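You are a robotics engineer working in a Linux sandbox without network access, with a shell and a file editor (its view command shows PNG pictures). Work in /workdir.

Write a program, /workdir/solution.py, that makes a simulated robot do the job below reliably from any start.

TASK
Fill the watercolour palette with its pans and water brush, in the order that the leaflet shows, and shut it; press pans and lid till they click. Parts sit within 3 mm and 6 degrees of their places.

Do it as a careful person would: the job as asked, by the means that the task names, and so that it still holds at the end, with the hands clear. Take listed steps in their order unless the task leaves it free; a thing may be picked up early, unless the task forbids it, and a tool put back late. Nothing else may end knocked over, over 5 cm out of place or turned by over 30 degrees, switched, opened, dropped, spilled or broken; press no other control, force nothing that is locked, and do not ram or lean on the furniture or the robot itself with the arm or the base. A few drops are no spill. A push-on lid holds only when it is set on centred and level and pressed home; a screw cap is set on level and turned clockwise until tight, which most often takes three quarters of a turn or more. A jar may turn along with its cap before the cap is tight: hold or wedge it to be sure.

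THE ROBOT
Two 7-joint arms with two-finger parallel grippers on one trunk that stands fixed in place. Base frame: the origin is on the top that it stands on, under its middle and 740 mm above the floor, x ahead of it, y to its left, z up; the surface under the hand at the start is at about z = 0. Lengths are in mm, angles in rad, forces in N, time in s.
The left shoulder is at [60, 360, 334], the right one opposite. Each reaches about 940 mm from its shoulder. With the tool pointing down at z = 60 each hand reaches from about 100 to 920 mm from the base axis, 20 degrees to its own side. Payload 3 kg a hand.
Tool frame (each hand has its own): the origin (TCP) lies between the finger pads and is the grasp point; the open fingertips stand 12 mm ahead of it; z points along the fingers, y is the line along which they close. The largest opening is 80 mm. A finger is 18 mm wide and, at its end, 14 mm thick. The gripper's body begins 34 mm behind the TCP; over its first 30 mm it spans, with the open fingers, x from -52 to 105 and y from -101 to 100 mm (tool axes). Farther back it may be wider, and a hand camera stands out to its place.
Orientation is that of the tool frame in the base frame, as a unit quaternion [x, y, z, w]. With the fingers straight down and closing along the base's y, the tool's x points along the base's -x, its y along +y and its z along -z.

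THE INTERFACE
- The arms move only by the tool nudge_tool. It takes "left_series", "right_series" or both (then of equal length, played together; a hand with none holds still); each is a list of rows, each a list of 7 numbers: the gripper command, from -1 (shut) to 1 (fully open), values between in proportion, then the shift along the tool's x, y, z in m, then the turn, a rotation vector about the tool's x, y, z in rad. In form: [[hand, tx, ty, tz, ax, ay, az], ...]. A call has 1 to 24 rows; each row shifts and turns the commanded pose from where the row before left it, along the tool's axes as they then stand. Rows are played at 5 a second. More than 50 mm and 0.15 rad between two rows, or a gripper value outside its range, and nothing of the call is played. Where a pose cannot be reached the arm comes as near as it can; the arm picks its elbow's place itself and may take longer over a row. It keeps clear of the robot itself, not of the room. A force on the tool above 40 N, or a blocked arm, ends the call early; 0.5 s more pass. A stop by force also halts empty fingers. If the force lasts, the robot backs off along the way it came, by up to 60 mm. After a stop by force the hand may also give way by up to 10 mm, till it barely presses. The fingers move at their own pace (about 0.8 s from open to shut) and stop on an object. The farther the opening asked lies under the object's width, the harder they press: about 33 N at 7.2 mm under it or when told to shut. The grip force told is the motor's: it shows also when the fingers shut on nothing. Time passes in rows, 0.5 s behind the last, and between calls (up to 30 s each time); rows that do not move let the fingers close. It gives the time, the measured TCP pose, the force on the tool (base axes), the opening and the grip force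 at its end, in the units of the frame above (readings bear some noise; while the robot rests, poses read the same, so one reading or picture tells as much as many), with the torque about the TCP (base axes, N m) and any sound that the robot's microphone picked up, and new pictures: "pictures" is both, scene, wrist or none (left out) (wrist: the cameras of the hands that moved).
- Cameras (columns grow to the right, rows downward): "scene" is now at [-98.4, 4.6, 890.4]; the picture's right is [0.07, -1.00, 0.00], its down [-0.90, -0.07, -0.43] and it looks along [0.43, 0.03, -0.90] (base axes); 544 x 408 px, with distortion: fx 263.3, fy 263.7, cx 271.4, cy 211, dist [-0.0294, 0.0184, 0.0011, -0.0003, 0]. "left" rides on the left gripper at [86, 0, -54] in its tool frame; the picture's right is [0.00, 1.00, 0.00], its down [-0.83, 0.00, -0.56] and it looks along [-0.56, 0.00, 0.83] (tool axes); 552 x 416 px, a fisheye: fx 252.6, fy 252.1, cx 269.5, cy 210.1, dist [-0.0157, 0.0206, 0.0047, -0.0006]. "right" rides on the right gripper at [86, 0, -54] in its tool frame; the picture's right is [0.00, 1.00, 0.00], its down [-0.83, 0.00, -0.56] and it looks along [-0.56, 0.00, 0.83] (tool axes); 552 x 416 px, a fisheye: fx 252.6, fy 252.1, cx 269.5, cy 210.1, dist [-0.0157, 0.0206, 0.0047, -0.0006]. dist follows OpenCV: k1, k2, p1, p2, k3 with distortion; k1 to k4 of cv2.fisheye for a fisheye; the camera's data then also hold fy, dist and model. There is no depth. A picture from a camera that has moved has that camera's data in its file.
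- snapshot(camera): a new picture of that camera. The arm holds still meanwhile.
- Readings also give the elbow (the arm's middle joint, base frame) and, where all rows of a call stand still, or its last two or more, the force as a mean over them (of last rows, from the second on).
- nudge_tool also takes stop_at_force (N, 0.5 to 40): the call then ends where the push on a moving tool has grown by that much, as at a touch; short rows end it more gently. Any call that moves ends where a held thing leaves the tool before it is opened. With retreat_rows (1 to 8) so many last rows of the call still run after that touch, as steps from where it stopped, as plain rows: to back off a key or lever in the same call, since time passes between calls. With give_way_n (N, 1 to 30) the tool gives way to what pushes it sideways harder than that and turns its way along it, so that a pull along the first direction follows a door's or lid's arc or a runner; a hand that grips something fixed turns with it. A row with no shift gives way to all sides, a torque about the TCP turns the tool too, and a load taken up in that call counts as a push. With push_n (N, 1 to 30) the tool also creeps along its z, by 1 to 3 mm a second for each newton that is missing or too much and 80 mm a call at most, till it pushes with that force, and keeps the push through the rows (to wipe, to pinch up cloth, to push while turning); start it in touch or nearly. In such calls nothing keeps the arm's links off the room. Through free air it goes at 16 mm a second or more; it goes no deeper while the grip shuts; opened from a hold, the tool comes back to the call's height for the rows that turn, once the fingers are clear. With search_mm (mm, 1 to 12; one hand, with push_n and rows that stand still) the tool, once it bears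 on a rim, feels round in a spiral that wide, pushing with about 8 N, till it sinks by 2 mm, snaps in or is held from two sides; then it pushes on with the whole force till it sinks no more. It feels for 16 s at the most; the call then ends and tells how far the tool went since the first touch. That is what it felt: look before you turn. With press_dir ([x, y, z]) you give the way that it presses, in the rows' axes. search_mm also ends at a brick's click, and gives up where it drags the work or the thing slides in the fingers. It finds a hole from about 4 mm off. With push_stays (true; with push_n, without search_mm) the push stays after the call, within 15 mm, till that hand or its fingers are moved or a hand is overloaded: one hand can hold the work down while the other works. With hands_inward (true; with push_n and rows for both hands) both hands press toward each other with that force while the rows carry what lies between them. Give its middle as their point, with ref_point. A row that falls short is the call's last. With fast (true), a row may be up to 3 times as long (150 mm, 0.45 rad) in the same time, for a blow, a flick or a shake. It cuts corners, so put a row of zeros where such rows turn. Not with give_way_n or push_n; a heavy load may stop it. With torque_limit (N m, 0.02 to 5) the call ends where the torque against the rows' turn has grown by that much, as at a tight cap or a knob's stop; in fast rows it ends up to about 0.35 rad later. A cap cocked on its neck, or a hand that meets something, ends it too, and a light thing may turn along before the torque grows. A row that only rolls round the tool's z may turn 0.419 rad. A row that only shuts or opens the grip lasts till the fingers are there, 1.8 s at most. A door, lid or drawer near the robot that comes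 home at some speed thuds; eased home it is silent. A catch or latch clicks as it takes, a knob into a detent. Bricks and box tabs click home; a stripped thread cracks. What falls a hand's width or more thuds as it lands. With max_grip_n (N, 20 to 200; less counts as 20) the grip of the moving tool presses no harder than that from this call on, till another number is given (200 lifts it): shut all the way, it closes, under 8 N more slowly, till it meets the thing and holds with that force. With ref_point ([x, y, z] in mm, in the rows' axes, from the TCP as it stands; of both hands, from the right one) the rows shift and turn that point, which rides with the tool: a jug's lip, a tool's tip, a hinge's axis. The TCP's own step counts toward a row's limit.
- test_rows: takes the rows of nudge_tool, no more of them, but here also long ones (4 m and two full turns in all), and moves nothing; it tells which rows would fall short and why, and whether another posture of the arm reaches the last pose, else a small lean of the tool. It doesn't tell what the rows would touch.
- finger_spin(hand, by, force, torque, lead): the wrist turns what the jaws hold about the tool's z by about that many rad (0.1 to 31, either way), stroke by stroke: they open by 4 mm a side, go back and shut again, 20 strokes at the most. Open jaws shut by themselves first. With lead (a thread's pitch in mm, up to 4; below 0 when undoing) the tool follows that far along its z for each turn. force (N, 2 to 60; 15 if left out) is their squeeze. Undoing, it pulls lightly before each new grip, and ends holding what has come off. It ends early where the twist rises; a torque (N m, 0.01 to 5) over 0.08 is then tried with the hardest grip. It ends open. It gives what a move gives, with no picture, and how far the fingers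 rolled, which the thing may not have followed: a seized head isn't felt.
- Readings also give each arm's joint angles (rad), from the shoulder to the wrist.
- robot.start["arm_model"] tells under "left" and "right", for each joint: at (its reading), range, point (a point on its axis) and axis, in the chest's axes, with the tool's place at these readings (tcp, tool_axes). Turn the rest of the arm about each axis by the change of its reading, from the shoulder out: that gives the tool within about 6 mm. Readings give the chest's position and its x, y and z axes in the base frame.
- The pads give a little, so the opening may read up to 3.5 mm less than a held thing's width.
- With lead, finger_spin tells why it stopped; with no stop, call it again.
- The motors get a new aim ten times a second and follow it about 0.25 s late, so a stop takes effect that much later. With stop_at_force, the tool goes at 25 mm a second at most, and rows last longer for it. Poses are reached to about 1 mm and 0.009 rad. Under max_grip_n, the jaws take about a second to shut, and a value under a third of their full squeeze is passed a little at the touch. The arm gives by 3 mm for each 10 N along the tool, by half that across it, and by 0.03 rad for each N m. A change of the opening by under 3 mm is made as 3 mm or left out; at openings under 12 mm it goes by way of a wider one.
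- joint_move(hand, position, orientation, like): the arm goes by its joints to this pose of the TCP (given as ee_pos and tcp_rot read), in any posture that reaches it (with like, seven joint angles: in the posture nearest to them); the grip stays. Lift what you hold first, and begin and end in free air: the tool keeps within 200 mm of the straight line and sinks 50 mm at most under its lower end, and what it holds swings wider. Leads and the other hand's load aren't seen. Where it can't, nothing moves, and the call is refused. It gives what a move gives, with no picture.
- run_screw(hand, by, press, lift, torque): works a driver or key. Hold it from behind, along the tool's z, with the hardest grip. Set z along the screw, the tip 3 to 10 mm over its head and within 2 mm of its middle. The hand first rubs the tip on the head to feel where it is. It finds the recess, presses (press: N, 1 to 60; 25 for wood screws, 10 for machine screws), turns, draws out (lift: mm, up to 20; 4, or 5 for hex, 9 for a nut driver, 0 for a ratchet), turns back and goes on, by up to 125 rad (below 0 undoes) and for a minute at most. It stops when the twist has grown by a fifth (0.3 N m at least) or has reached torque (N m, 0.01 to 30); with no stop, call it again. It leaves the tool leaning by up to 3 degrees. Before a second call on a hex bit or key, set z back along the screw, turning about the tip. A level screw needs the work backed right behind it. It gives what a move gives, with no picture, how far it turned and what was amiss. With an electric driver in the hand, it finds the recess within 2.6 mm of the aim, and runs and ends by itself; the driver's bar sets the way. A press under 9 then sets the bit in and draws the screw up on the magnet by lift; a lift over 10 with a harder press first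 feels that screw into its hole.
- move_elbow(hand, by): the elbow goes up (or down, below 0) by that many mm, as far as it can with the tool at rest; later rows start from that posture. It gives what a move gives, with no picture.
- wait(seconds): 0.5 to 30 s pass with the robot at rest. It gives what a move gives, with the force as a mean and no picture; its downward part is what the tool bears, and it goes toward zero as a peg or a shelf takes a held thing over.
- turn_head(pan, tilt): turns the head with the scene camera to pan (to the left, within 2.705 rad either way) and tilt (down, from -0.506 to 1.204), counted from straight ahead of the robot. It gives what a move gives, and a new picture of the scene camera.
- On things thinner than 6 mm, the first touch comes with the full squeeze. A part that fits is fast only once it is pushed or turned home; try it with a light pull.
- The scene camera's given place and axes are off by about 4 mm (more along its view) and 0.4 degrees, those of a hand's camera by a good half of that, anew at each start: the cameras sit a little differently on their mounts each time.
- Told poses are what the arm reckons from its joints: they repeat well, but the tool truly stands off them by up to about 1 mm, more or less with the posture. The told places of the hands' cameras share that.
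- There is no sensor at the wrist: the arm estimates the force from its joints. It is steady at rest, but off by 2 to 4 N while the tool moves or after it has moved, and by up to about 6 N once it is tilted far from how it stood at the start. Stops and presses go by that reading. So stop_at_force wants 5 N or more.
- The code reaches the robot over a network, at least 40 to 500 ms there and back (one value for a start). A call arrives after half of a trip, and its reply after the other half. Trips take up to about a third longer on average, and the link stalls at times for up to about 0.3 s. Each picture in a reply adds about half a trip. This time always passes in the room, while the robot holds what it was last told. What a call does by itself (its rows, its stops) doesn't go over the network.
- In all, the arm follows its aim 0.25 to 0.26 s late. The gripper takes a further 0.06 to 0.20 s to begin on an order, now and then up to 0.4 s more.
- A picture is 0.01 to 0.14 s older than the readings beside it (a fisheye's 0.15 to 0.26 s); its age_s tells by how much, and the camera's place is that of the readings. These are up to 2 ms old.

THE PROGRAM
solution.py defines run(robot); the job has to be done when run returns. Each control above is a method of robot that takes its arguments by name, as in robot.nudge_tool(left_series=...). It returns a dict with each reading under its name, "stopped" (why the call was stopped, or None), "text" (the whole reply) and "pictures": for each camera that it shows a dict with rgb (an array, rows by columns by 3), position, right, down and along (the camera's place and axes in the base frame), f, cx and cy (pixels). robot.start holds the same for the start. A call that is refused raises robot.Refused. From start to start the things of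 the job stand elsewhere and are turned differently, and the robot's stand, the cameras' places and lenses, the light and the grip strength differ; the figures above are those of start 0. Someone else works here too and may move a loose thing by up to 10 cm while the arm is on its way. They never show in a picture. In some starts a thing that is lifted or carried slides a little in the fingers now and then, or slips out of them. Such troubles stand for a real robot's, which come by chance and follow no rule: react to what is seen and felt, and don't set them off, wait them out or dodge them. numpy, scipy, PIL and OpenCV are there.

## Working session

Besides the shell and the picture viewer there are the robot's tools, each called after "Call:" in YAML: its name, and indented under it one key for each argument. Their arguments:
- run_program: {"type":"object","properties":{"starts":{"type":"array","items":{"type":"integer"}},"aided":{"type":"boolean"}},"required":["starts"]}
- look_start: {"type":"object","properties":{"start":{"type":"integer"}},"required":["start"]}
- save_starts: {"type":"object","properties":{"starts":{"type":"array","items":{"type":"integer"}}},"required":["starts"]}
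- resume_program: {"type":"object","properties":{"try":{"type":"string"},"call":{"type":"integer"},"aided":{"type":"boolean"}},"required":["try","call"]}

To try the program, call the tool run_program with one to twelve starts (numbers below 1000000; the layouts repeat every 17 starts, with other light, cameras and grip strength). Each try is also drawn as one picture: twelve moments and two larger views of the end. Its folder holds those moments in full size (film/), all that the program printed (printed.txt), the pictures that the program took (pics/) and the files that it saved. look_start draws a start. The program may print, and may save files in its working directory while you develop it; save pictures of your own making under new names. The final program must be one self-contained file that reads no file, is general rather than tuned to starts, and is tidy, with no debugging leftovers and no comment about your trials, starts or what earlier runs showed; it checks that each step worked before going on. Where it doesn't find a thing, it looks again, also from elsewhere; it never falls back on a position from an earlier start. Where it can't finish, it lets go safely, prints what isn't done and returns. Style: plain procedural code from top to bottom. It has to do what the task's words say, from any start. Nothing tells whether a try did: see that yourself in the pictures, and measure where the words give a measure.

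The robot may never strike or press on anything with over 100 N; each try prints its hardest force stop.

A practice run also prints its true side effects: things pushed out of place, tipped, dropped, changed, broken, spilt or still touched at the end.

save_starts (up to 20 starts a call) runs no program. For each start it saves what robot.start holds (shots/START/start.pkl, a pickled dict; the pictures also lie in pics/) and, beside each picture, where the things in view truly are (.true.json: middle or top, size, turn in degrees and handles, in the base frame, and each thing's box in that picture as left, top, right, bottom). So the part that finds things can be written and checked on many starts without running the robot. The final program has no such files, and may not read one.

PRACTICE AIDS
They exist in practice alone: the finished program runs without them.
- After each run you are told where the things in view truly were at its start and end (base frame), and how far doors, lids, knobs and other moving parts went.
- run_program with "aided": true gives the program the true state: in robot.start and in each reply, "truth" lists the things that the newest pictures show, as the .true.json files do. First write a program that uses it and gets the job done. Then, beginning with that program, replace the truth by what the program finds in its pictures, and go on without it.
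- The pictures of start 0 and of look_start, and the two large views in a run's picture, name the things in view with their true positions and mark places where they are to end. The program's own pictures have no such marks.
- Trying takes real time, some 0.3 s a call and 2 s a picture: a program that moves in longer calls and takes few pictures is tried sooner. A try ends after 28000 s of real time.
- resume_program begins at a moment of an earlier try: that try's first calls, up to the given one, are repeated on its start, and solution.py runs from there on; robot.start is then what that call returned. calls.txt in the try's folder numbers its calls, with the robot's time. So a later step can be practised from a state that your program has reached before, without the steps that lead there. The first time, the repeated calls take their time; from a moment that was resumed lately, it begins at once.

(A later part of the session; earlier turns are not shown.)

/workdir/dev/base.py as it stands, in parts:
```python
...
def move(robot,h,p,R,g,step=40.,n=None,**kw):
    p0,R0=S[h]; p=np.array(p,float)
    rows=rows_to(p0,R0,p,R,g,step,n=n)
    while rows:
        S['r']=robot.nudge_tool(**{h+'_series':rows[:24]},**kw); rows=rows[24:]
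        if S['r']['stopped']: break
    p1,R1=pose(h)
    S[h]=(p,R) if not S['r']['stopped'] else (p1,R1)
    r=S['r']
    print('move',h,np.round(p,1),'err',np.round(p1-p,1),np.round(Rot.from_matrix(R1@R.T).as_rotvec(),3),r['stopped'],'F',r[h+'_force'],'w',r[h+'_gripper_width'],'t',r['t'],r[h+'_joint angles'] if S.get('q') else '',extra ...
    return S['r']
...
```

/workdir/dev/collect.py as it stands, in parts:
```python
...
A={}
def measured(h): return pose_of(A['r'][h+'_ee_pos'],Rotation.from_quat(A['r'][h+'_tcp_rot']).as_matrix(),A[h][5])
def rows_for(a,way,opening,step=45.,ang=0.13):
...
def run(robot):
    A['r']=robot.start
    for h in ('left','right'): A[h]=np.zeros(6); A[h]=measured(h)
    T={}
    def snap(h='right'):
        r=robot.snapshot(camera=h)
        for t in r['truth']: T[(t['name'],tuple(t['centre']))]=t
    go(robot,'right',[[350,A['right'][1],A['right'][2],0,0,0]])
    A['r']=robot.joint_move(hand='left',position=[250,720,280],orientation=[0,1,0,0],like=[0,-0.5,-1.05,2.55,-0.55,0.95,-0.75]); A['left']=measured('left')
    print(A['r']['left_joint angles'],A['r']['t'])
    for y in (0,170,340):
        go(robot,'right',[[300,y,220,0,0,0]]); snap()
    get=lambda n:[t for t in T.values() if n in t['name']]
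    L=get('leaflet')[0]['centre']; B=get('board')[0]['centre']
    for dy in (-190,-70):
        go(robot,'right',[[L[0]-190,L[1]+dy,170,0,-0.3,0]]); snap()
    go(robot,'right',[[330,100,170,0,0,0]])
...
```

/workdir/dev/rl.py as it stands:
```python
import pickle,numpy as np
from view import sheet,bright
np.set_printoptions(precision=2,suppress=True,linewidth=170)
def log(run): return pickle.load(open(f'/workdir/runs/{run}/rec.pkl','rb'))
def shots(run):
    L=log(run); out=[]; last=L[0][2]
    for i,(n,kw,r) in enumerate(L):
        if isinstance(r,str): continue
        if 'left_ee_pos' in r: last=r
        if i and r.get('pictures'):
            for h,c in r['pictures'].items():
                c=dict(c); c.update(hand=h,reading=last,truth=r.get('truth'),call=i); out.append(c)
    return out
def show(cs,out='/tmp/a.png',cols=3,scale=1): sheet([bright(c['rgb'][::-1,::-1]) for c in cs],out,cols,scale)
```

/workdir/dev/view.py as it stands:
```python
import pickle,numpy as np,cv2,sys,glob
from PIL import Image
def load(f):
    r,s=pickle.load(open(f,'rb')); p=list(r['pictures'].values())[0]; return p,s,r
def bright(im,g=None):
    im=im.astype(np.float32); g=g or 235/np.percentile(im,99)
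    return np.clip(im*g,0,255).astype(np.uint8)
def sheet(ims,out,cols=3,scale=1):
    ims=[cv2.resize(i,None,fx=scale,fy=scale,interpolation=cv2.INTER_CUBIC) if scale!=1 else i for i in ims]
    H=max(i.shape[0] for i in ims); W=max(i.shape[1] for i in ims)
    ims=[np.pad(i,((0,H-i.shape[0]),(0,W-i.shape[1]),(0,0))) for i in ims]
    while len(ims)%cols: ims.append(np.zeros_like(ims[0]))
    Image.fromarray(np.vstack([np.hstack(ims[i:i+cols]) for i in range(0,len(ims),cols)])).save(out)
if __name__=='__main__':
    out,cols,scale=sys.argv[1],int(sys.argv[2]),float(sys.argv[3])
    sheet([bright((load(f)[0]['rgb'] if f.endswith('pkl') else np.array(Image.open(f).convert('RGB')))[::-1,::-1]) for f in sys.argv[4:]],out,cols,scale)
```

View /tmp/a.png

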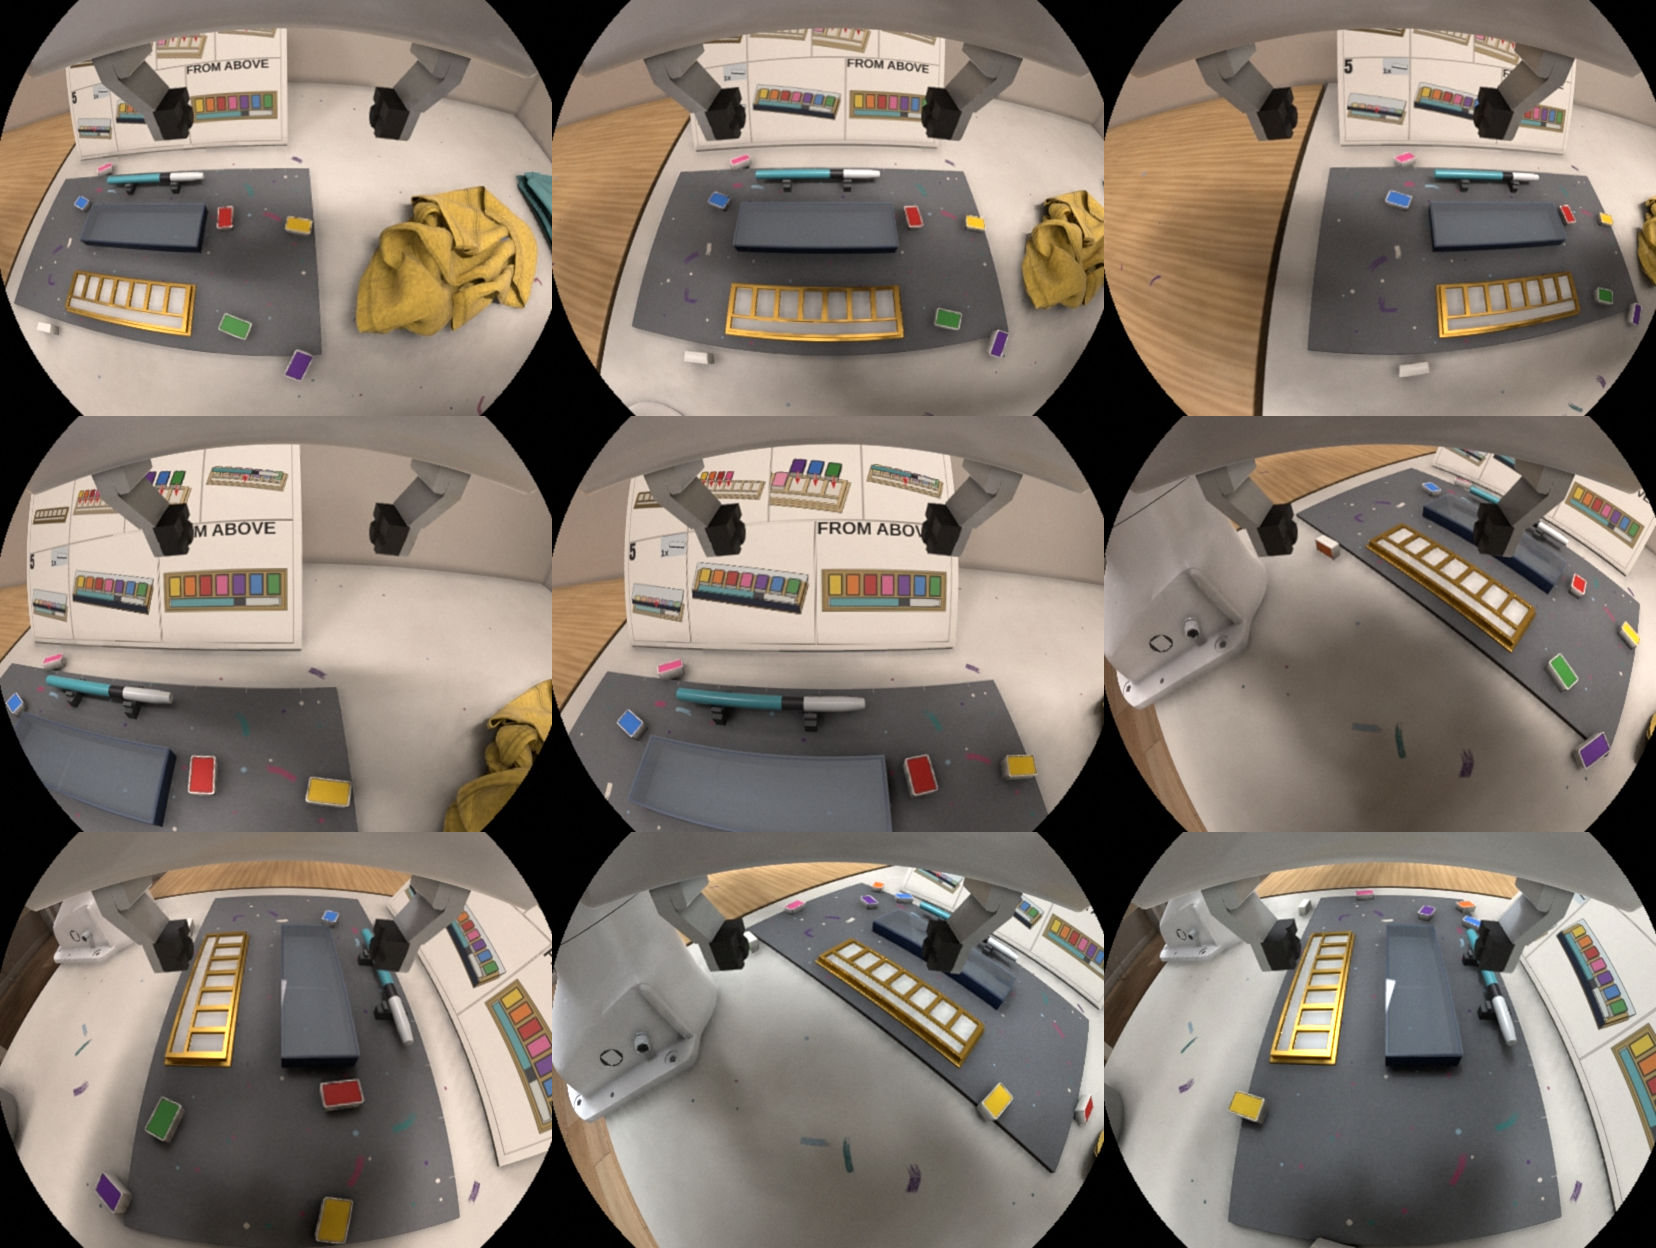

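```bash
cd /workdir/dev; cat > parts/10_geo.py <<'E'


# ---------------------------------------------------------------- geometry

def turn(vector):
    return Rotation.from_rotvec(vector).as_matrix()


def frame(place=(0, 0, 0), axes=np.eye(3)):
    T = np.eye(4)
    T[:3, :3], T[:3, 3] = axes, place
    return T


def apply(T, points):
    return np.asarray(points, float) @ T[:3, :3].T + T[:3, 3]


def heading(T):
    return np.arctan2(T[1, 0], T[0, 0])


def level(x, y, z, yaw):
    return frame((x, y, z), turn([0, 0, yaw]))


def wrap(angle, near=0.0):
    return near + (angle - near + np.pi) % (2 * np.pi) - np.pi


def angle_between(a, b):
    return np.arctan2(np.linalg.norm(np.cross(a, b)), np.dot(a, b))


def tilt_to(up):
    """The shortest turn that takes the vertical to the given direction."""
    axis = np.array([-up[1], up[0], 0.0])
    return axis * angle_between(up, UP) / max(np.linalg.norm(axis), 1e-9)


def corners(size):
    return np.array(list(product((-0.5, 0.5), repeat=3))) * size


def box_distance(points, T, size):
    d = np.abs(apply(np.linalg.inv(T), points)) - np.asarray(size) / 2
    return np.linalg.norm(np.maximum(d, 0), axis=-1) + np.minimum(d.max(axis=-1), 0)


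def crosses(eye, points, low, high):
    """Which sight lines from the eye to the points pass through the box."""
    d = points - eye + 1e-9
    a, b = (np.asarray(low) - eye) / d, (np.asarray(high) - eye) / d
    enter, leave = np.minimum(a, b).max(axis=-1), np.maximum(a, b).min(axis=-1)
    return (enter < leave) & (enter < 1) & (leave > 0)


def hand_boxes(opening):
    """Fingers, body and camera as (low, high) corners in the tool frame."""
    h = opening / 2
    return [((-9, h, -8), (9, h + 14, 12)), ((-9, -h - 14, -8), (9, -h, 12)),
            ((-11, h + 4, -34), (11, h + 27, -8)), ((-11, -h - 27, -34), (11, -h - 4, -8)),
            ((-26, -103, -115), (26, 103, -34)), ((-52, -16, -82), (-26, 16, -42)),
            ((-65, -65, -220), (65, 65, -115)), ((26, -15, -90), (110, 15, -44))]
E
cat > parts/20_cam.py <<'E'


# ---------------------------------------------------------------- pictures

def develop(picture, tool, opening):
    """A picture with its white balanced, and with what the hand hides in it."""
    view = dict(picture, tool=tool, opening=opening, eye=np.asarray(picture['position'], float))
    view['axes'] = np.array([picture['right'], picture['down'], picture['along']], float)
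    rgb = picture['rgb'].astype(np.float32)
    lit = rgb[::4, ::4].reshape(-1, 3)
    lit = lit[(lit.min(axis=1) > 25) & (lit.max(axis=1) < 250)]
    tint = lit / lit.mean(axis=1, keepdims=True)
    white = np.ones(3)
    for reach in (0.35, 0.2, 0.12):
        near = np.abs(tint / white - 1).max(axis=1) < reach
        white = np.median(tint[near], axis=0) if near.any() else white
    view['rgb'] = cv2.GaussianBlur(rgb / white.astype(np.float32), (0, 0), 0.6)
    return view


def project(view, points):
    x, y, z = np.moveaxis((points - view['eye']) @ view['axes'].T, -1, 0)
    r = np.hypot(x, y) + 1e-9
    t = np.arctan2(r, z)
    s = t * np.polyval([*view['dist'][3::-1], 1], t * t) / r
    return np.stack([view['cx'] + view['f'] * x * s, view['cy'] + view['fy'] * y * s], axis=-1)


def sight_lines(view, pixels):
    K = np.array([[view['f'], 0, view['cx']], [0, view['fy'], view['cy']], [0, 0, 1.0]])
    flat = cv2.fisheye.undistortPoints(np.asarray(pixels, float).reshape(-1, 1, 2), K,
                                       np.array(view['dist'][:4], float)).reshape(-1, 2)
    d = np.c_[flat, np.ones(len(flat))] @ view['axes']
    return d / np.linalg.norm(d, axis=1, keepdims=True)


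def on_height(view, pixels, z):
    d = sight_lines(view, pixels)
    return view['eye'] + d * ((z - view['eye'][2]) / np.minimum(d[:, 2:], -0.02))


def visible(view, points, blockers=(), margin=3.0):
    """Which points are in the picture and behind neither the hand nor a blocker."""
    rows, columns = view['rgb'].shape[:2]
    u, v = np.moveaxis(project(view, points), -1, 0)
    seen = (np.hypot(u - columns / 2, v - rows / 2) < 0.48 * columns) & (v > 3) & (v < rows - 4)
    back = np.linalg.inv(view['tool'])
    eye, local = apply(back, view['eye']), apply(back, points)
    for low, high in hand_boxes(view['opening'])[:5]:
        seen &= ~crosses(eye, local, np.subtract(low, margin), np.add(high, margin))
    for T, size in blockers:
        back, half = np.linalg.inv(T), np.asarray(size) / 2 + 0.5
        seen &= ~crosses(apply(back, view['eye']), apply(back, points), -half, half)
    return seen


def sample(image, pixels):
    p = pixels.astype(np.float32).reshape(-1, pixels.shape[-2], 2)
    out = cv2.remap(image, p[..., 0], p[..., 1], cv2.INTER_LINEAR, borderMode=cv2.BORDER_REPLICATE)
    return out.reshape(pixels.shape[:-1] + image.shape[2:])


def plane_grid(T, xs, ys):
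    X, Y = np.meshgrid(xs, ys, indexing='ij')
    return apply(T, np.stack([X, Y, np.zeros_like(X)], axis=-1))


def rectify(view, grid):
    return sample(view['rgb'], project(view, grid)), visible(view, grid)


def chroma(rgb):
    """Colour without brightness, as a complex number: its angle is the hue, its size the saturation."""
    r, g, b = np.moveaxis(np.asarray(rgb, np.float32), -1, 0)
    return (r - (g + b) / 2 + 0.866j * (g - b)) / (np.maximum(np.maximum(r, g), b) + 4)


def channel(hue):
    """Weights for red, green and blue that respond to this hue and not to grey."""
    return np.cos(hue - np.array([0, 2, 4]) * np.pi / 3)


# ---------------------------------------------------------------- fitting outlines

def edge(a, b, outward, weights, step=2.0):
    """Samples of a straight edge across which the weighted colour falls in the outward direction."""
    a, b = np.asarray(a, float), np.asarray(b, float)
    length = np.linalg.norm(b - a)
    n = max(2, int(length / step))
    points = a + np.outer((np.arange(n) + 0.5) / n, b - a)
    return np.c_[points, np.tile(np.r_[(b - a) / length, outward, weights], (n, 1))]


def find_edges(view, T, samples, reach, blockers, margin):
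    """For each visible sample: its point, where its edge lies in the picture, the normal there, the
    pixels per mm and the contrast."""
    samples = samples[visible(view, apply(T, samples[:, :3]), blockers, margin)]
    if not len(samples):
        return None
    points = apply(T, samples[:, :3])
    pixel = project(view, points)
    along = project(view, points + samples[:, 3:6] @ T[:3, :3].T * 0.1) - pixel
    along /= np.linalg.norm(along, axis=1, keepdims=True) + 1e-9
    normal = along[:, ::-1] * [1, -1]
    outward = project(view, points + samples[:, 6:9] @ T[:3, :3].T * 0.1) - pixel
    normal *= np.sign((normal * outward).sum(axis=1, keepdims=True))
    scale = view['f'] / np.linalg.norm(points - view['eye'], axis=1)
    window = np.maximum(reach * scale, 1.5)
    offsets = np.arange(-int(2 * window.max()) - 3, int(2 * window.max()) + 4) * 0.5
    line = pixel[:, None] + offsets[:, None] * normal[:, None]
    rgb = sum(sample(view['rgb'], line + s * along[:, None]) for s in (-1, 0, 1)) / 3
    profile = (rgb * samples[:, None, 9:12]).sum(axis=2)
    fall, offsets = profile[:, :-2] - profile[:, 2:], offsets[1:-1]
    peak = (fall[:, 1:-1] >= fall[:, :-2]) & (fall[:, 1:-1] > fall[:, 2:])
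    nearness = np.clip(1 - 0.6 * (offsets[1:-1] / window[:, None]) ** 2, 0, 1)
    merit = fall[:, 1:-1] * peak * nearness
    i, k = np.arange(len(points)), merit.argmax(axis=1) + 1
    a, b, c = fall[i, k - 1], fall[i, k], fall[i, k + 1]
    offset = offsets[k] + 0.25 * np.clip((c - a) / np.maximum(2 * b - a - c, 1e-6), -1, 1)
    contrast = np.where(merit.max(axis=1) > 0, b, 0) / (rgb[i, k + 1].max(axis=1) + 8)
    return samples[:, :3], pixel + offset[:, None] * normal, normal, scale, contrast


def shifted(T, change, axes):
    return frame(T[:3, 3] + axes @ change[:3], turn(axes @ change[3:]) @ T[:3, :3])


def fit_outline(views, guess, model, spread, reaches, faint=0.06, blockers=(), axes=np.eye(3), margin=3.0):
    """Moves a thing's frame till its edges lie on those in the pictures. model gives the edges as seen from
    a place in the thing's frame; spread is how far the guess is trusted along and about the axes.
    Returns the frame, and the share and number of the visible samples that found their edge."""
    change, spread, hits = np.zeros(6), np.asarray(spread, float), np.zeros(0)
    steps = np.diag([0.05] * 3 + [0.001] * 3)
    for reach in reaches:
        T = shifted(guess, change, axes)
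        found = [(v, find_edges(v, T, model(apply(np.linalg.inv(T), v['eye'])), reach, blockers, margin))
                 for v in views]
        found = [(v, e) for v, e in found if e is not None]
        if not found:
            return guess, 0.0, 0

        def misses(c):
            moved = shifted(guess, c, axes)
            return np.concatenate([((project(v, apply(moved, e[0])) - e[1]) * e[2]).sum(axis=1) for v, e in found])

        scale, contrast = (np.concatenate([e[k] for _, e in found]) for k in (3, 4))
        noise = np.hypot(0.35, 0.15 * scale)
        clear = np.clip(contrast / faint - 0.5, 0, 1)
        miss = misses(change)
        J = np.stack([(misses(change + s) - miss) / s.sum() for s in steps], axis=1)
        step = np.zeros(6)
        for width in (0.6, 0.4, 0.25, 0.15):
            weight = clear / noise ** 2 / (1 + ((miss + J @ step) / np.maximum(width * reach * scale, noise)) ** 2) / 4
            step = -np.linalg.solve(J.T @ (J * weight[:, None]) + np.diag(spread ** -2),
                                    J.T @ (weight * miss) + change / spread ** 2)
        change = change + step
        hits = (np.abs(miss + J @ step) < 2.2 * noise) & (clear > 0.5)
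    return shifted(guess, change, axes), hits.mean(), int(hits.sum())
E
cat > parts/00_head.py <<'E'
"""Fills a pocket watercolour palette in the order of its leaflet, lays the brush in and shuts the lid.

Lengths are in mm and angles in rad. A thing's frame has its origin in its middle, z up, and x along the
line on which the fingers close when they set it in place. A hand's pose is [x, y, z, tilt about x, tilt
about y, yaw], with all angles zero when the fingers point down and close along the base's y.
"""
from itertools import product

import cv2
import numpy as np
from scipy.optimize import linear_sum_assignment, minimize
from scipy.spatial.transform import Rotation

UP = np.array([0.0, 0.0, 1.0])
DOWN = np.diag([-1.0, 1.0, -1.0])
E
cat > lib.py <<'E'
import glob
_src=''.join(open(f).read() for f in sorted(glob.glob('/workdir/dev/parts/*.py')))
exec(compile(_src,'/tmp/all.py','exec')); open('/tmp/all.py','w').write(_src)
from rl import *
from PIL import Image
def dev(c):
    r=c['reading']; h=c['hand']
    return develop(c,frame(r[h+'_ee_pos'],Rotation.from_quat(r[h+'_tcp_rot']).as_matrix()),r[h+'_gripper_width'])
def views(run): return [dev(c) for c in shots(run) if c['hand']!='scene']
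def truths(vs):
    T={}
    for v in vs:
        for t in v['truth'] or []: T[(t['name'],tuple(t['centre']))]=t
    return list(T.values())
def ruled(im,xs,ys,g=10):
    im=np.ascontiguousarray(bright(im))
    for i in range(1,len(xs)):
        if xs[i]//g!=xs[i-1]//g: cv2.line(im,(0,i),(8,i),(0,255,0)); cv2.putText(im,str(int(round(xs[i]))),(10,i+4),0,0.35,(0,255,0))
    for i in range(1,len(ys)):
        if ys[i]//g!=ys[i-1]//g: cv2.line(im,(i,0),(i,8),(0,255,0)); cv2.putText(im,str(int(round(ys[i]))),(i-8,18),0,0.35,(0,255,0))
    return im
def old(f):
    import view as V
    c,s,r=V.load(f); c=dict(c); c.update(hand='right',reading=s,truth=r.get('truth')); return dev(c)
E
python3 - <<'E'
from lib import *
ims=[]
xs=np.arange(45,-45,-0.15); ys=np.arange(105,-105,-0.15)
v=old('../runs/002_start0/snap_15_top.pkl')
ims.append(ruled(rectify(v,plane_grid(level(260,140,16,0),xs,ys))[0],xs,ys))
v=views('009_start2')[7]
ims.append(ruled(rectify(v,plane_grid(level(260,190,16,0),xs,ys))[0],xs,ys))
sheet(ims,'/tmp/a.png',1)
E
```

```text
(no output)
```

View /tmp/a.png

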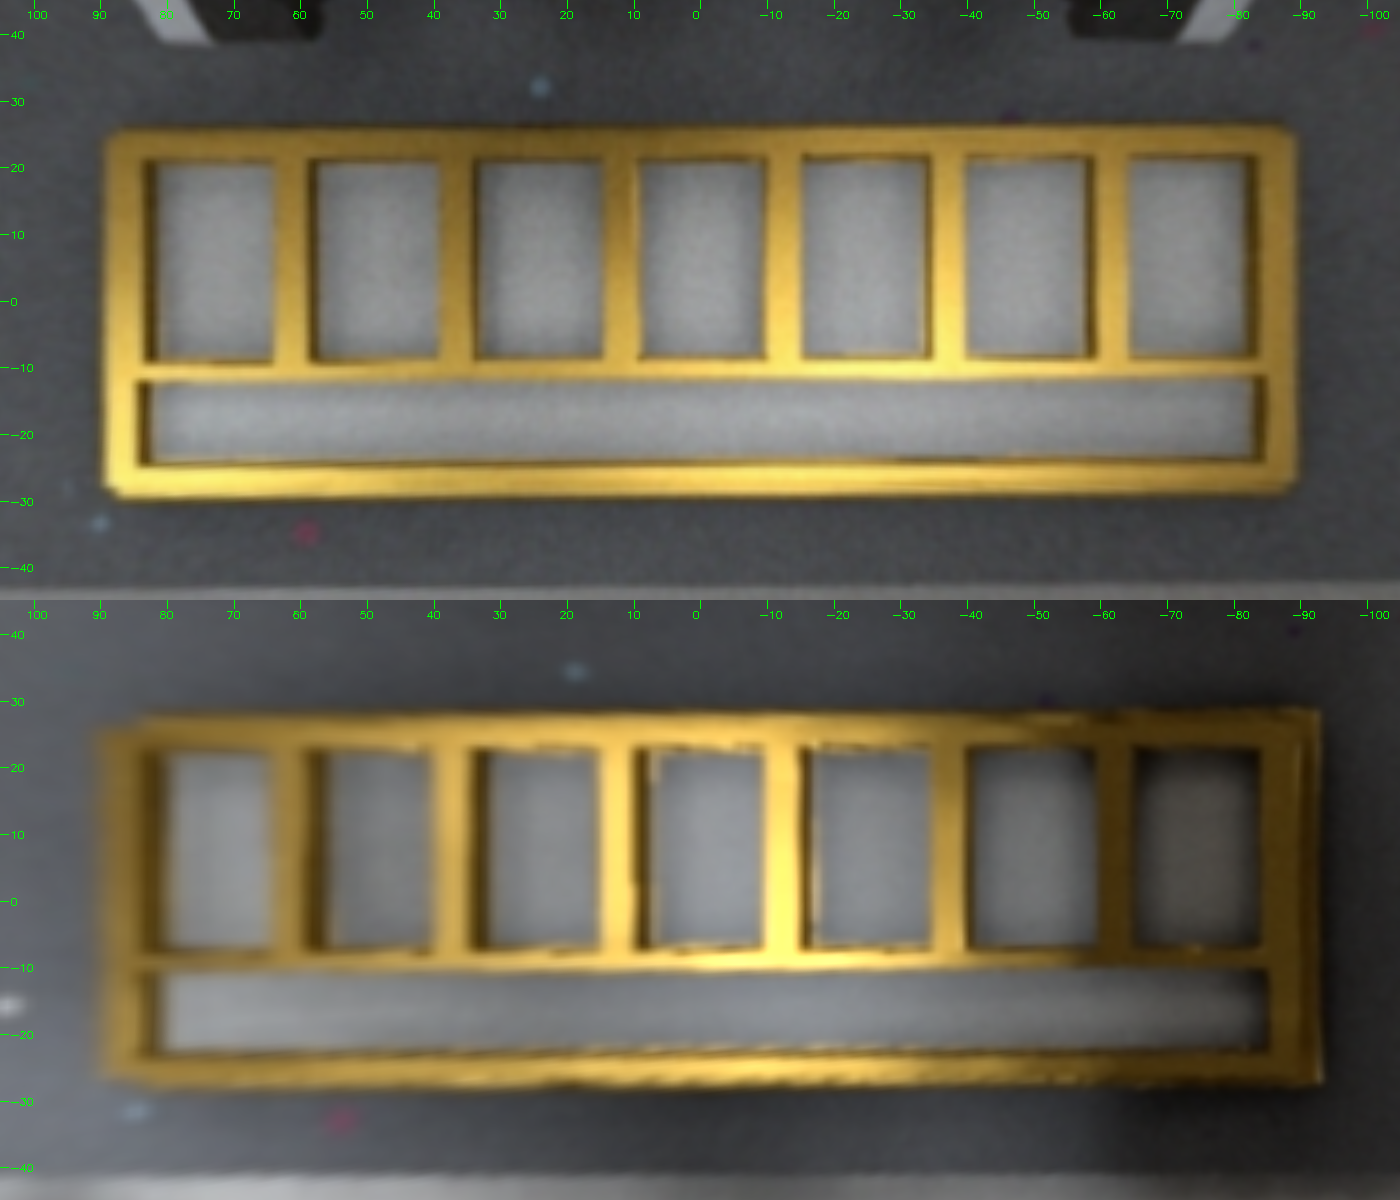

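```bash
cd /workdir/dev; cat > dims.py <<'E'
from lib import *
GOLD=channel(np.radians(42))
def walls(d,eye):
    # returns dict name->samples
    out={}
    def pocket(name,x0,x1,y0,y1):
        for k,(a,b,n) in {'x0':((x0,y0+1.5),(x0,y1-1.5),(1,0)),'x1':((x1,y0+1.5),(x1,y1-1.5),(-1,0)),'y0':((x0+1.5,y0),(x1-1.5,y0),(0,1)),'y1':((x0+1.5,y1),(x1-1.5,y1),(0,-1))}.items():
            lean=((eye[:2]-a)@n)/(eye[2]-5)
            if lean<0.1: out.setdefault(name+k,[]).append(edge((*a,5),(*b,5),(*n,0),GOLD))
            else: out.setdefault(name+k+'f',[]).append(edge((*a,5-d['deep']),(*b,5-d['deep']),(*n,0),GOLD))
    for i in range(7): pocket('w',d['x0'],d['x1'],(3-i)*d['p']-d['a'],(3-i)*d['p']+d['a'])
    pocket('t',d['t0'],d['t1'],-d['tl'],d['tl'])
    for s in (1,-1):
        for ax in (0,1):
            n=np.zeros(3); n[ax]=s; t=np.zeros(3); t[1-ax]=1
            opts={'top':(d['F'][ax],5),'fl':(d['G'][ax],d['gz']),'bot':(d['G'][ax],-5)}
            k=max(opts,key=lambda k:(opts[k][0]-eye@n)/(eye[2]-opts[k][1]))
            h,z=opts[k]; L=d['F'][1-ax]-4
            out.setdefault(f'o{ax}{k}',[]).append(edge(n*h-t*L+[0,0,z],n*h+t*L+[0,0,z],n,GOLD))
    return {k:np.vstack(v) for k,v in out.items()}
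data=[]
for s in (2,6,13,10,16,3):
    vs=views(f'009_start{s}'); P=[t for t in truths(vs) if t['name']=='watercolour palette'][0]['centre']
    data.append((s,vs[7:13],P))
def ev(d,verbose=False):
    R={}
    for s,vs,P in data:
        T,q,n=fit_outline(vs,level(*P,0),lambda e:np.vstack(list(walls(d,e).values())),[5,5,5,0.01,0.01,0.05],(4,2,1,1))
        if verbose: print(s,T[:3,3]-P,Rotation.from_matrix(T[:3,:3]).as_rotvec()*1000,round(q,2),n)
        for v in vs:
            for k,sm in walls(d,apply(np.linalg.inv(T),v['eye'])).items():
                e=find_edges(v,T,sm,1.5,(),3)
                if e is None: continue
                m=((e[1]-project(v,apply(T,e[0])))*e[2]).sum(1)/e[3]
                R.setdefault(k,[]).extend(m[(e[4]>0.06)&(e[3]>1.7)])
    if verbose:
        for k in sorted(R):
            if R[k]: print(k,len(R[k]),np.round(np.percentile(R[k],[25,50,75]),2))
    return np.mean(np.minimum(np.abs(np.concatenate(list(R.values()))),0.8))
if __name__=='__main__':
  d=dict(p=25,a=9.9,x0=-7.5,x1=23.3,t0=-23.2,t1=-10.2,tl=85.5,deep=4,F=(27.3,91),G=(30,94),gz=-2)
  print(ev(d,True))
  for p in (24.4,24.6,24.8,25,25.2):
    k=p/25; print(p,ev({**d,'p':p,'a':9.9*k,'tl':85.5*k,'F':(27.3,91*k),'G':(30,94*k)}))
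E
time python3 dims.py
```

```text
2 [-0.31  0.51 -1.45] [ 0.13 -8.31  5.61] 0.77 2554
6 [-0.28  2.01 -2.31] [-1.14  2.38 -3.66] 0.8 2684
13 [ 1.37  0.45 -3.74] [  1.64 -11.94  -1.83] 0.82 2775
10 [-1.17  4.58 -3.79] [ 2.22 13.44  0.49] 0.79 2720
16 [-2.11  1.07 -2.37] [-4.39  4.96  3.9 ] 0.72 2417
3 [ 1.65  2.12 -1.67] [  8.67 -12.64  -1.95] 0.76 2522
o0bot 142 [-1.52 -1.39 -1.28]
o0fl 1028 [-0.32 -0.16 -0.02]
o0top 248 [-0.73 -0.51 -0.17]
o1bot 65 [-0.34 -0.06  0.61]
o1fl 227 [-0.28 -0.14  0.08]
tx0f 624 [-0.29 -0.05  0.13]
tx1 852 [-0.16 -0.03  0.13]
ty0 65 [-0.22 -0.1  -0.02]
wx0f 487 [-0.09  0.19  0.4 ]
wx1 110 [-0.03  0.04  0.13]
wx1f 493 [-0.37 -0.09  0.14]
wy0 1114 [-0.29 -0.05  0.26]
wy1 91 [0.02 0.21 0.46]
wy1f 790 [-0.36 -0.01  0.26]
0.2846213404406478
24.4 0.3524160248225816
24.6 0.3187946633251177
24.8 0.28328952662824647
25 0.2846213404406478
25.2 0.31575431030550355
real	0m5.261s
user	0m5.244s
sys	0m0.172s
```

```bash
cd /workdir/dev; cat > dims2.py <<'E'
from dims import *
from scipy.optimize import least_squares
d=dict(p=24.8,a=9.8,x0=-7.5,x1=23.2,t0=-23.1,t1=-10.2,tl=85,deep=4,F=(27,90.3),G=(30,94),gz=-2)
keys=['p','a','x0','x1','t0','t1','tl','deep']
def vec(d): return np.array([d[k] for k in keys]+[*d['F'],*d['G'],d['gz']])
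def dic(v): return {**dict(zip(keys,v)),'F':tuple(v[8:10]),'G':tuple(v[10:12]),'gz':v[12]}
# alternate: per-view poses (tied loosely), linearised dims
for it in range(3):
    A=[];b=[]
    blocks=[]
    for s,vs,P in data:
        T,q,n=fit_outline(vs,level(*P,0),lambda e:np.vstack(list(walls(d,e).values())),[5,5,5,0.01,0.01,0.05],(4,2,1,1))
        for v in vs:
            Tv,q,n=fit_outline([v],T,lambda e:np.vstack(list(walls(d,e).values())),[.5,.5,.5,0.003,0.003,0.003],(1,1))
            eye=apply(np.linalg.inv(Tv),v['eye'])
            W=walls(d,eye); sm=np.vstack(list(W.values()))
            vis=visible(v,apply(Tv,sm[:,:3]),(),3)
            if vis.sum()<20: continue
            e=find_edges(v,Tv,sm,1.2,(),3)
            m=((e[1]-project(v,apply(Tv,e[0])))*e[2]).sum(1)
            J=[]
            for j in range(13):
                x=vec(d); x[j]+=1e-4; s2=np.vstack(list(walls(dic(x),eye).values()))
                J.append(((project(v,apply(Tv,s2[vis,:3]))-project(v,apply(Tv,e[0])))*e[2]).sum(1)/1e-4 if len(s2)==len(sm) else 0*m)
            Jp=[((project(v,apply(shifted(Tv,c,np.eye(3)),e[0]))-project(v,apply(Tv,e[0])))*e[2]).sum(1)/c.sum() for c in np.diag([.01]*3+[1e-4]*3)]
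            w=(e[4]>0.06)/np.sqrt(1+(m/0.5)**2)/0.5/2
            blocks.append((s,np.array(J).T*w[:,None],np.array(Jp).T*w[:,None],m*w,np.r_[Tv[:3,3]-P,Rotation.from_matrix(Tv[:3,:3]).as_rotvec()]))
    n=13+6*len(blocks)+36; H=np.zeros((n,n)); g=np.zeros(n); ss=[x[0] for x in data]
    H[:13,:13]+=np.eye(13)/1.0
    for i,(s,J,Jp,m,off) in enumerate(blocks):
        F=np.zeros((len(m),n)); F[:,:13]=J; F[:,13+6*i:19+6*i]=Jp; H+=F.T@F; g+=F.T@m
        W=np.diag(1/np.array([.4,.4,.4,.002,.002,.002])); F=np.zeros((6,n)); F[:,13+6*i:19+6*i]=W; k=n-36+6*ss.index(s); F[:,k:k+6]=-W; H+=F.T@F; g+=F.T@(-W@off)
    H[-36:,-36:]+=np.diag(np.tile(1/np.array([2,2,2,.01,.01,.01])**2,6))
    x=np.linalg.solve(H,g); d=dic(vec(d)+x[:13]); print({k:np.round(v,2) for k,v in d.items()})
print(x[-36:].reshape(6,6)*[1,1,1,1e3,1e3,1e3]); print(ev(d,True))
E
time python3 dims2.py
```

```text
{'p': np.float64(24.93), 'a': np.float64(9.81), 'x0': np.float64(-7.54), 'x1': np.float64(23.09), 't0': np.float64(-23.34), 't1': np.float64(-10.41), 'tl': np.float64(85.59), 'deep': np.float64(3.51), 'F': array([27.03, 90.87]), 'G': array([28.97, 93.7 ]), 'gz': np.float64(1.32)}
{'p': np.float64(24.98), 'a': np.float64(9.84), 'x0': np.float64(-7.53), 'x1': np.float64(23.13), 't0': np.float64(-23.45), 't1': np.float64(-10.47), 'tl': np.float64(85.75), 'deep': np.float64(3.43), 'F': array([26.96, 91.  ]), 'G': array([28.81, 93.73]), 'gz': np.float64(1.79)}
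{'p': np.float64(24.99), 'a': np.float64(9.86), 'x0': np.float64(-7.52), 'x1': np.float64(23.16), 't0': np.float64(-23.47), 't1': np.float64(-10.48), 'tl': np.float64(85.8), 'deep': np.float64(3.42), 'F': array([26.97, 91.  ]), 'G': array([28.78, 93.73]), 'gz': np.float64(1.87)}
[[ 0.09  0.   -1.33 -2.09 -4.49  3.8 ]
 [-0.08  2.07 -2.38  0.67 -0.56 -4.16]
 [ 1.65  0.29 -3.77 -0.94 -5.52 -1.03]
 [-1.12  4.66 -3.98  5.74  7.57 -0.55]
 [-1.82  1.12 -2.48 -0.67  0.44  2.02]
 [ 1.89  1.76 -1.79  6.67 -3.4  -2.31]]
2 [-0.02  0.47 -1.6 ] [-0.05 -5.35  5.25] 0.81 2664
6 [ 0.01  1.91 -2.28] [-2.09  0.79 -3.56] 0.88 2908
13 [ 1.69  0.36 -3.88] [ 1.73 -1.83 -1.97] 0.9 3015
10 [-0.92  4.41 -3.69] [ 0.45 10.99  0.54] 0.87 2997
16 [-1.86  1.03 -2.55] [-5.02  2.56  4.21] 0.8 2652
3 [ 1.93  2.07 -1.83] [10.48 -1.4  -1.84] 0.82 2693
o0bot 146 [-0.87 -0.72 -0.57]
o0fl 1416 [-0.24 -0.04  0.14]
o1bot 62 [-0.25  0.14  0.79]
o1fl 286 [-0.35 -0.13  0.02]
tx0f 641 [-0.14  0.1   0.3 ]
tx1 852 [-0.14 -0.    0.19]
ty0 52 [0.15 0.29 0.38]
wx0 31 [0.19 0.27 0.31]
wx0f 480 [-0.28 -0.02  0.19]
wx1 109 [0.11 0.3  0.37]
wx1f 500 [-0.18  0.08  0.34]
wy0 1113 [-0.22  0.    0.31]
wy1 91 [-0.03  0.18  0.34]
wy1f 795 [-0.28  0.12  0.38]
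0.2791576426850947
real	0m6.213s
user	0m6.633s
sys	0m0.152s
```

```bash
cd /workdir/dev; python3 - <<'E'
from lib import *
ims=[]
for s,k in ((2,3),(6,3),(13,0),(10,3),(16,0),(3,1)):
    v=views(f'009_start{s}')[k]
    # plane x=9 in tool frame
    xs=np.arange(-22,28,0.15); ys=np.arange(25,68,0.15)
    for sg in (1,-1):
        Z,Y=np.meshgrid(xs,ys*sg,indexing='ij')
        g=apply(v['tool'],np.stack([Z*0+9,Y,Z],-1))
        im=rectify(v,g)[0]; im=255*(np.clip(im/200,0,1))**0.7
        ims.append(ruled(im,xs,ys))
sheet(ims,'/tmp/a.png',6)
E
```

```text
(no output)
```

View /tmp/a.png

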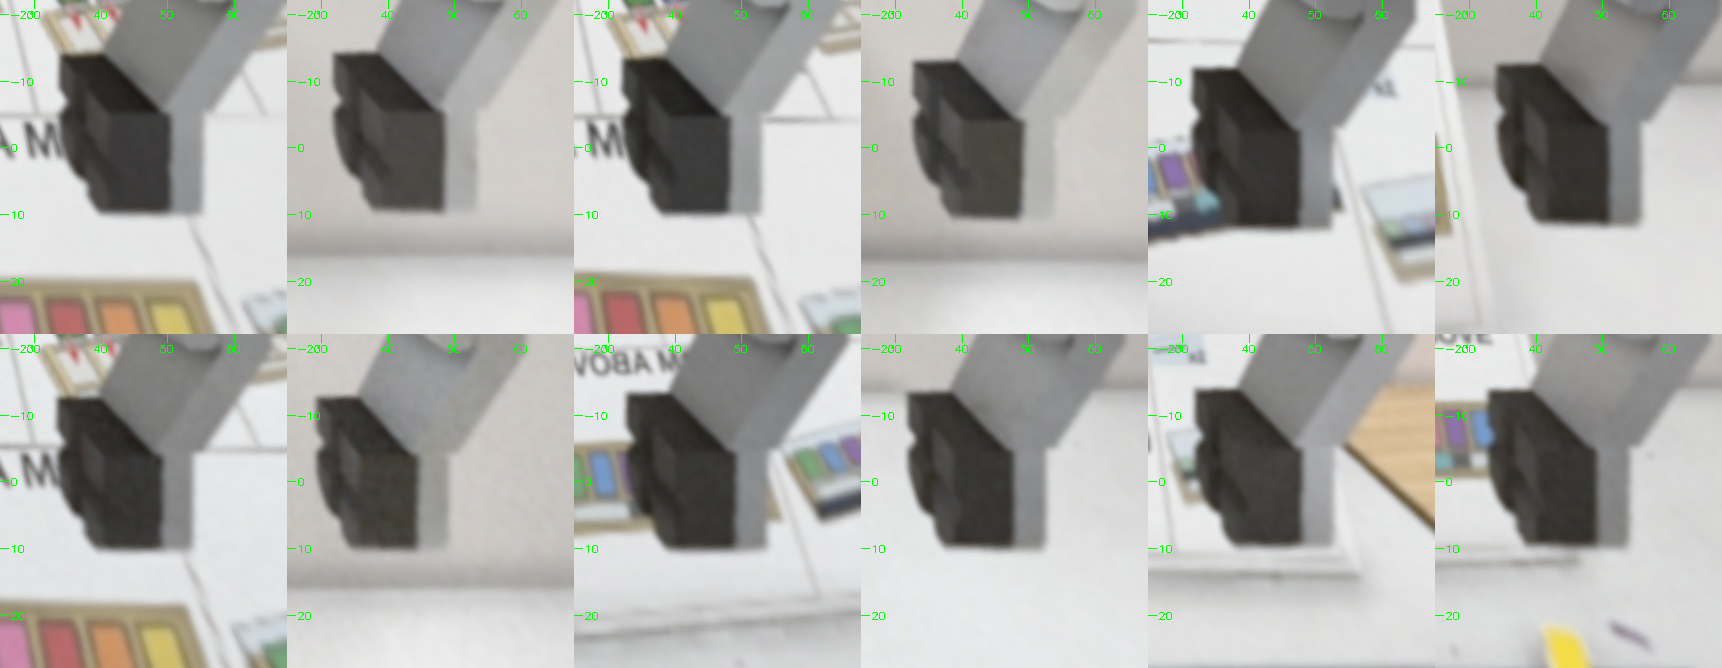

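```bash
cd /workdir/dev; cat > parts/30_models.py <<'E'


def pad_edges(opening):
    dark, h = -np.ones(3) / 3, opening / 2
    return np.vstack([edge(np.multiply(a, (1, s, 1)), np.multiply(b, (1, s, 1)), np.multiply(out, (1, s, 1)), dark, 1.0)
                      for s in (1, -1) for a, b, out in (
                          ((PAD[0], h + PAD[1], PAD[2] + 2), (PAD[0], h + PAD[1], PAD[3] - 1), (0, 1, 0)),
                          ((PAD[0] - 1, h + PAD[1], PAD[2]), (2 - PAD[0], h + PAD[1], PAD[2]), (0, 1, 0)),
                          ((PAD[0], h + 2, PAD[3]), (PAD[0], h + PAD[1] - 1, PAD[3]), (0, 0, 1)),
                          ((-PAD[0], h + 3, PAD[2]), (-PAD[0], h + PAD[1] - 1, PAD[2]), (0, 0, -1)))])


def corrected(view, mount):
    """The view with its camera moved by the error of its mount, given in the tool's frame."""
    T = view['tool'] @ mount @ np.linalg.inv(view['tool'])
    return dict(view, eye=apply(T, view['eye']), axes=view['axes'] @ T[:3, :3].T)


def mount_error(view):
    """How the camera truly sits on the hand, from where the open finger pads show. None if they are unclear."""
    tool = view['tool']
    seen, share, _ = fit_outline([view], tool, lambda eye: pad_edges(view['opening']), [4, 4, 4, 0.004, 0.004, 0.004],
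                                 (5, 3, 1.5, 1), faint=0.1, axes=tool[:3, :3], margin=-100)
    return np.linalg.inv(seen) @ tool if share > 0.7 else None


def palette_edges(eye, filled=0, brush=False):
    """The gold borders of the empty wells and trough, and the palette's outline."""
    pockets = [(WELL_X, y, WELL) for y in WELL_YS[filled:]] + [(TROUGH_X, 0, TROUGH)] * (not brush)
    top, samples = PALETTE[2] / 2, []
    for axis, sign in product((0, 1), (1, -1)):
        out, run = sign * np.eye(3)[axis], np.eye(3)[1 - axis]
        for x, y, size in pockets:
            middle = np.array([x, y, top]) - out * size[axis] / 2
            if (eye - middle) @ out > 0.1 * eye[2]:
                middle[2] -= 3.4
            samples.append(edge(middle - run * (size[1 - axis] / 2 - 1.5), middle + run * (size[1 - axis] / 2 - 1.5),
                                out, GOLD))
        middle = max((out * half[axis] + UP * z for half, z in PALETTE_STEPS),
                     key=lambda p: (p - eye) @ out / (eye[2] - p[2]))
        samples.append(edge(middle - run * (PALETTE[1 - axis] / 2 - 7), middle + run * (PALETTE[1 - axis] / 2 - 7),
                            out, GOLD, 3.0))
    return np.vstack(samples)
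E
cat >> parts/00_head.py <<'E'

PAD = (8.75, 10.0, -5.5, 11.0)
PALETTE = np.array([60.0, 188.0, 10.0])
PALETTE_STEPS = (((27.0, 91.0), 5.0), ((28.8, 93.7), 1.8), ((28.2, 93.7), -5.0))
WELL, WELL_X, WELL_YS = (30.7, 19.7), 7.8, 25.0 * np.arange(3, -4, -1)
TROUGH, TROUGH_X = (13.0, 171.6), -17.0
GOLD = np.array([0.74, 0.21, -0.95])
E
sed -i 's/np.subtract(low, margin), np.add(high, margin))/np.subtract(low, margin), np.add(high, margin))/' parts/20_cam.py
python3 - <<'E'
import re
s=open('parts/20_cam.py').read()
s=s.replace("def visible(view, points, blockers=(), margin=3.0):","def visible(view, points, blockers=(), margin=2.0):").replace("axes=np.eye(3), margin=3.0","axes=np.eye(3), margin=2.0")
s=s.replace("for low, high in hand_boxes(view['opening'])[:5]:","for low, high in hand_boxes(view['opening'])[:5] if margin is not None else ():")
open('parts/20_cam.py','w').write(s)
s=open('parts/30_models.py').read().replace('margin=-100','margin=None'); open('parts/30_models.py','w').write(s)
E
cat > t1.py <<'E'
import lib
from lib import *
import sys
D={s:views(f'009_start{s}') for s in (2,6,13,10,16,3)}
for pad in [(8.75,10,-5.5,11),(8.75,10.5,-5.5,11.5)]:
  lib.PAD=pad; E=[]
  for s,vs in D.items():
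    P=[t for t in truths(vs) if t['name']=='watercolour palette'][0]['centre']
    ms=[mount_error(v) for v in vs[:9]]
    good=np.array([m[:3,3] for m in ms if m is not None])
    m=frame(np.median(good,0),Rotation.from_matrix([m[:3,:3] for m in ms if m is not None]).mean().as_matrix())
    out=[]
    for sel in ([0,1,2],[7,8,9]):
        T,q,n=fit_outline([corrected(vs[k],m) for k in sel],level(*P,0),palette_edges,[5,5,5,0.01,0.01,0.05],(4,2,1,1))
        out+=[T[:3,3]-P,round(heading(T)*1000,1),round(q,2)]
    E.append(out[3])
    print(s,len(good),m[:3,3],good.std(0),Rotation.from_matrix(m[:3,:3]).as_rotvec()*1000,*out)
  print(np.mean(E,0),np.std(E,0))
E
python3 t1.py
```

```text
2 2 [ 1.62 -0.38 -1.71] [0.12 0.19 0.27] [ 0.46  0.44 -0.25] [-2.91  0.4  -0.21] 6.8 0.68 [ 0.37 -1.05  0.27] 6.2 0.89
6 8 [ 2.31  0.32 -2.94] [0.56 0.38 0.24] [-0.35  0.47  0.18] [-2.01  1.75 -0.22] -1.6 0.69 [-0.34 -0.4   0.37] -3.9 0.9
13 4 [ 0.82  1.47 -4.25] [0.33 0.28 0.43] [ 0.14  0.43 -0.06] [-1.65 -1.48 -0.18] 0.9 0.81 [ 0.26 -0.44  0.81] -0.3 0.88
numpy/_core/fromnumeric.py:3860: RuntimeWarning: Mean of empty slice.
  return _methods._mean(a, axis=axis, dtype=dtype,
numpy/_core/_methods.py:144: RuntimeWarning: invalid value encountered in scalar divide
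  ret = ret.dtype.type(ret / rcount)
Traceback (most recent call last):
  File "/workdir/dev/t1.py", line 11, in <module>
    m=frame(np.median(good,0),Rotation.from_matrix([m[:3,:3] for m in ms if m is not None]).mean().as_matrix())
                              ~~~~~~~~~~~~~~~~~~~~^^^^^^^^^^^^^^^^^^^^^^^^^^^^^^^^^^^^^^^^^
  File "scipy/spatial/transform/_rotation.pyx", line 1128, in scipy.spatial.transform._rotation.Rotation.from_matrix
ValueError: Expected `matrix` to have shape (3, 3) or (N, 3, 3), got (0,)
```

```bash
cd /workdir/dev; cat >> lib.py <<'E'
def overlay(v,T,model,reach=1,margin=2.0,blockers=(),zoom=4,pad=25,box=None):
    sm=model(apply(np.linalg.inv(T),v['eye'])); e=find_edges(v,T,sm,reach,blockers,margin)
    im=(255*np.clip(v['rgb']/np.percentile(v['rgb'],98),0,1)**0.75).astype(np.uint8)
    im=cv2.resize(im,None,fx=zoom,fy=zoom,interpolation=cv2.INTER_CUBIC)
    px=project(v,apply(T,sm[:,:3]))
    if e is not None:
        for p,c in zip(e[1],e[4]): cv2.circle(im,tuple(((p+0.5)*zoom-0.5).round().astype(int)),2 if zoom>2 else 1,(255,0,0) if c>0.06 else (0,0,255),-1)
        for p in project(v,apply(T,e[0])): cv2.circle(im,tuple(((p+0.5)*zoom-0.5).round().astype(int)),1,(0,255,0),-1)
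    lo=np.maximum((px.min(0)-pad)*zoom,0).astype(int); hi=((px.max(0)+pad)*zoom).astype(int)
    if box: c=(px.mean(0)*zoom).astype(int); lo=np.maximum(c-np.array(box)//2,0); hi=lo+box
    return im[lo[1]:hi[1],lo[0]:hi[0]][::-1,::-1]
E
python3 - <<'E'
from lib import *
ims=[]
for s,k in ((2,3),(10,3),(16,0),(13,7)):
    v=views(f'009_start{s}')[k]; tool=v['tool']; print(v['opening'])
    m=lambda eye: pad_edges(v['opening'])
    T,q,n=fit_outline([v], tool, m, [4, 4, 4, 0.004, 0.004, 0.004],(5, 3, 1.5, 1), faint=0.1, axes=tool[:3, :3], margin=None)
    print(q,n); ims.append(overlay(v,T,m,margin=None,zoom=5,pad=10))
sheet(ims,'/tmp/a.png',1)
E
```

```text
80.0
0.6875 55
80.0
0.55 44
80.0
0.825 66
80.0
0.7 56
```

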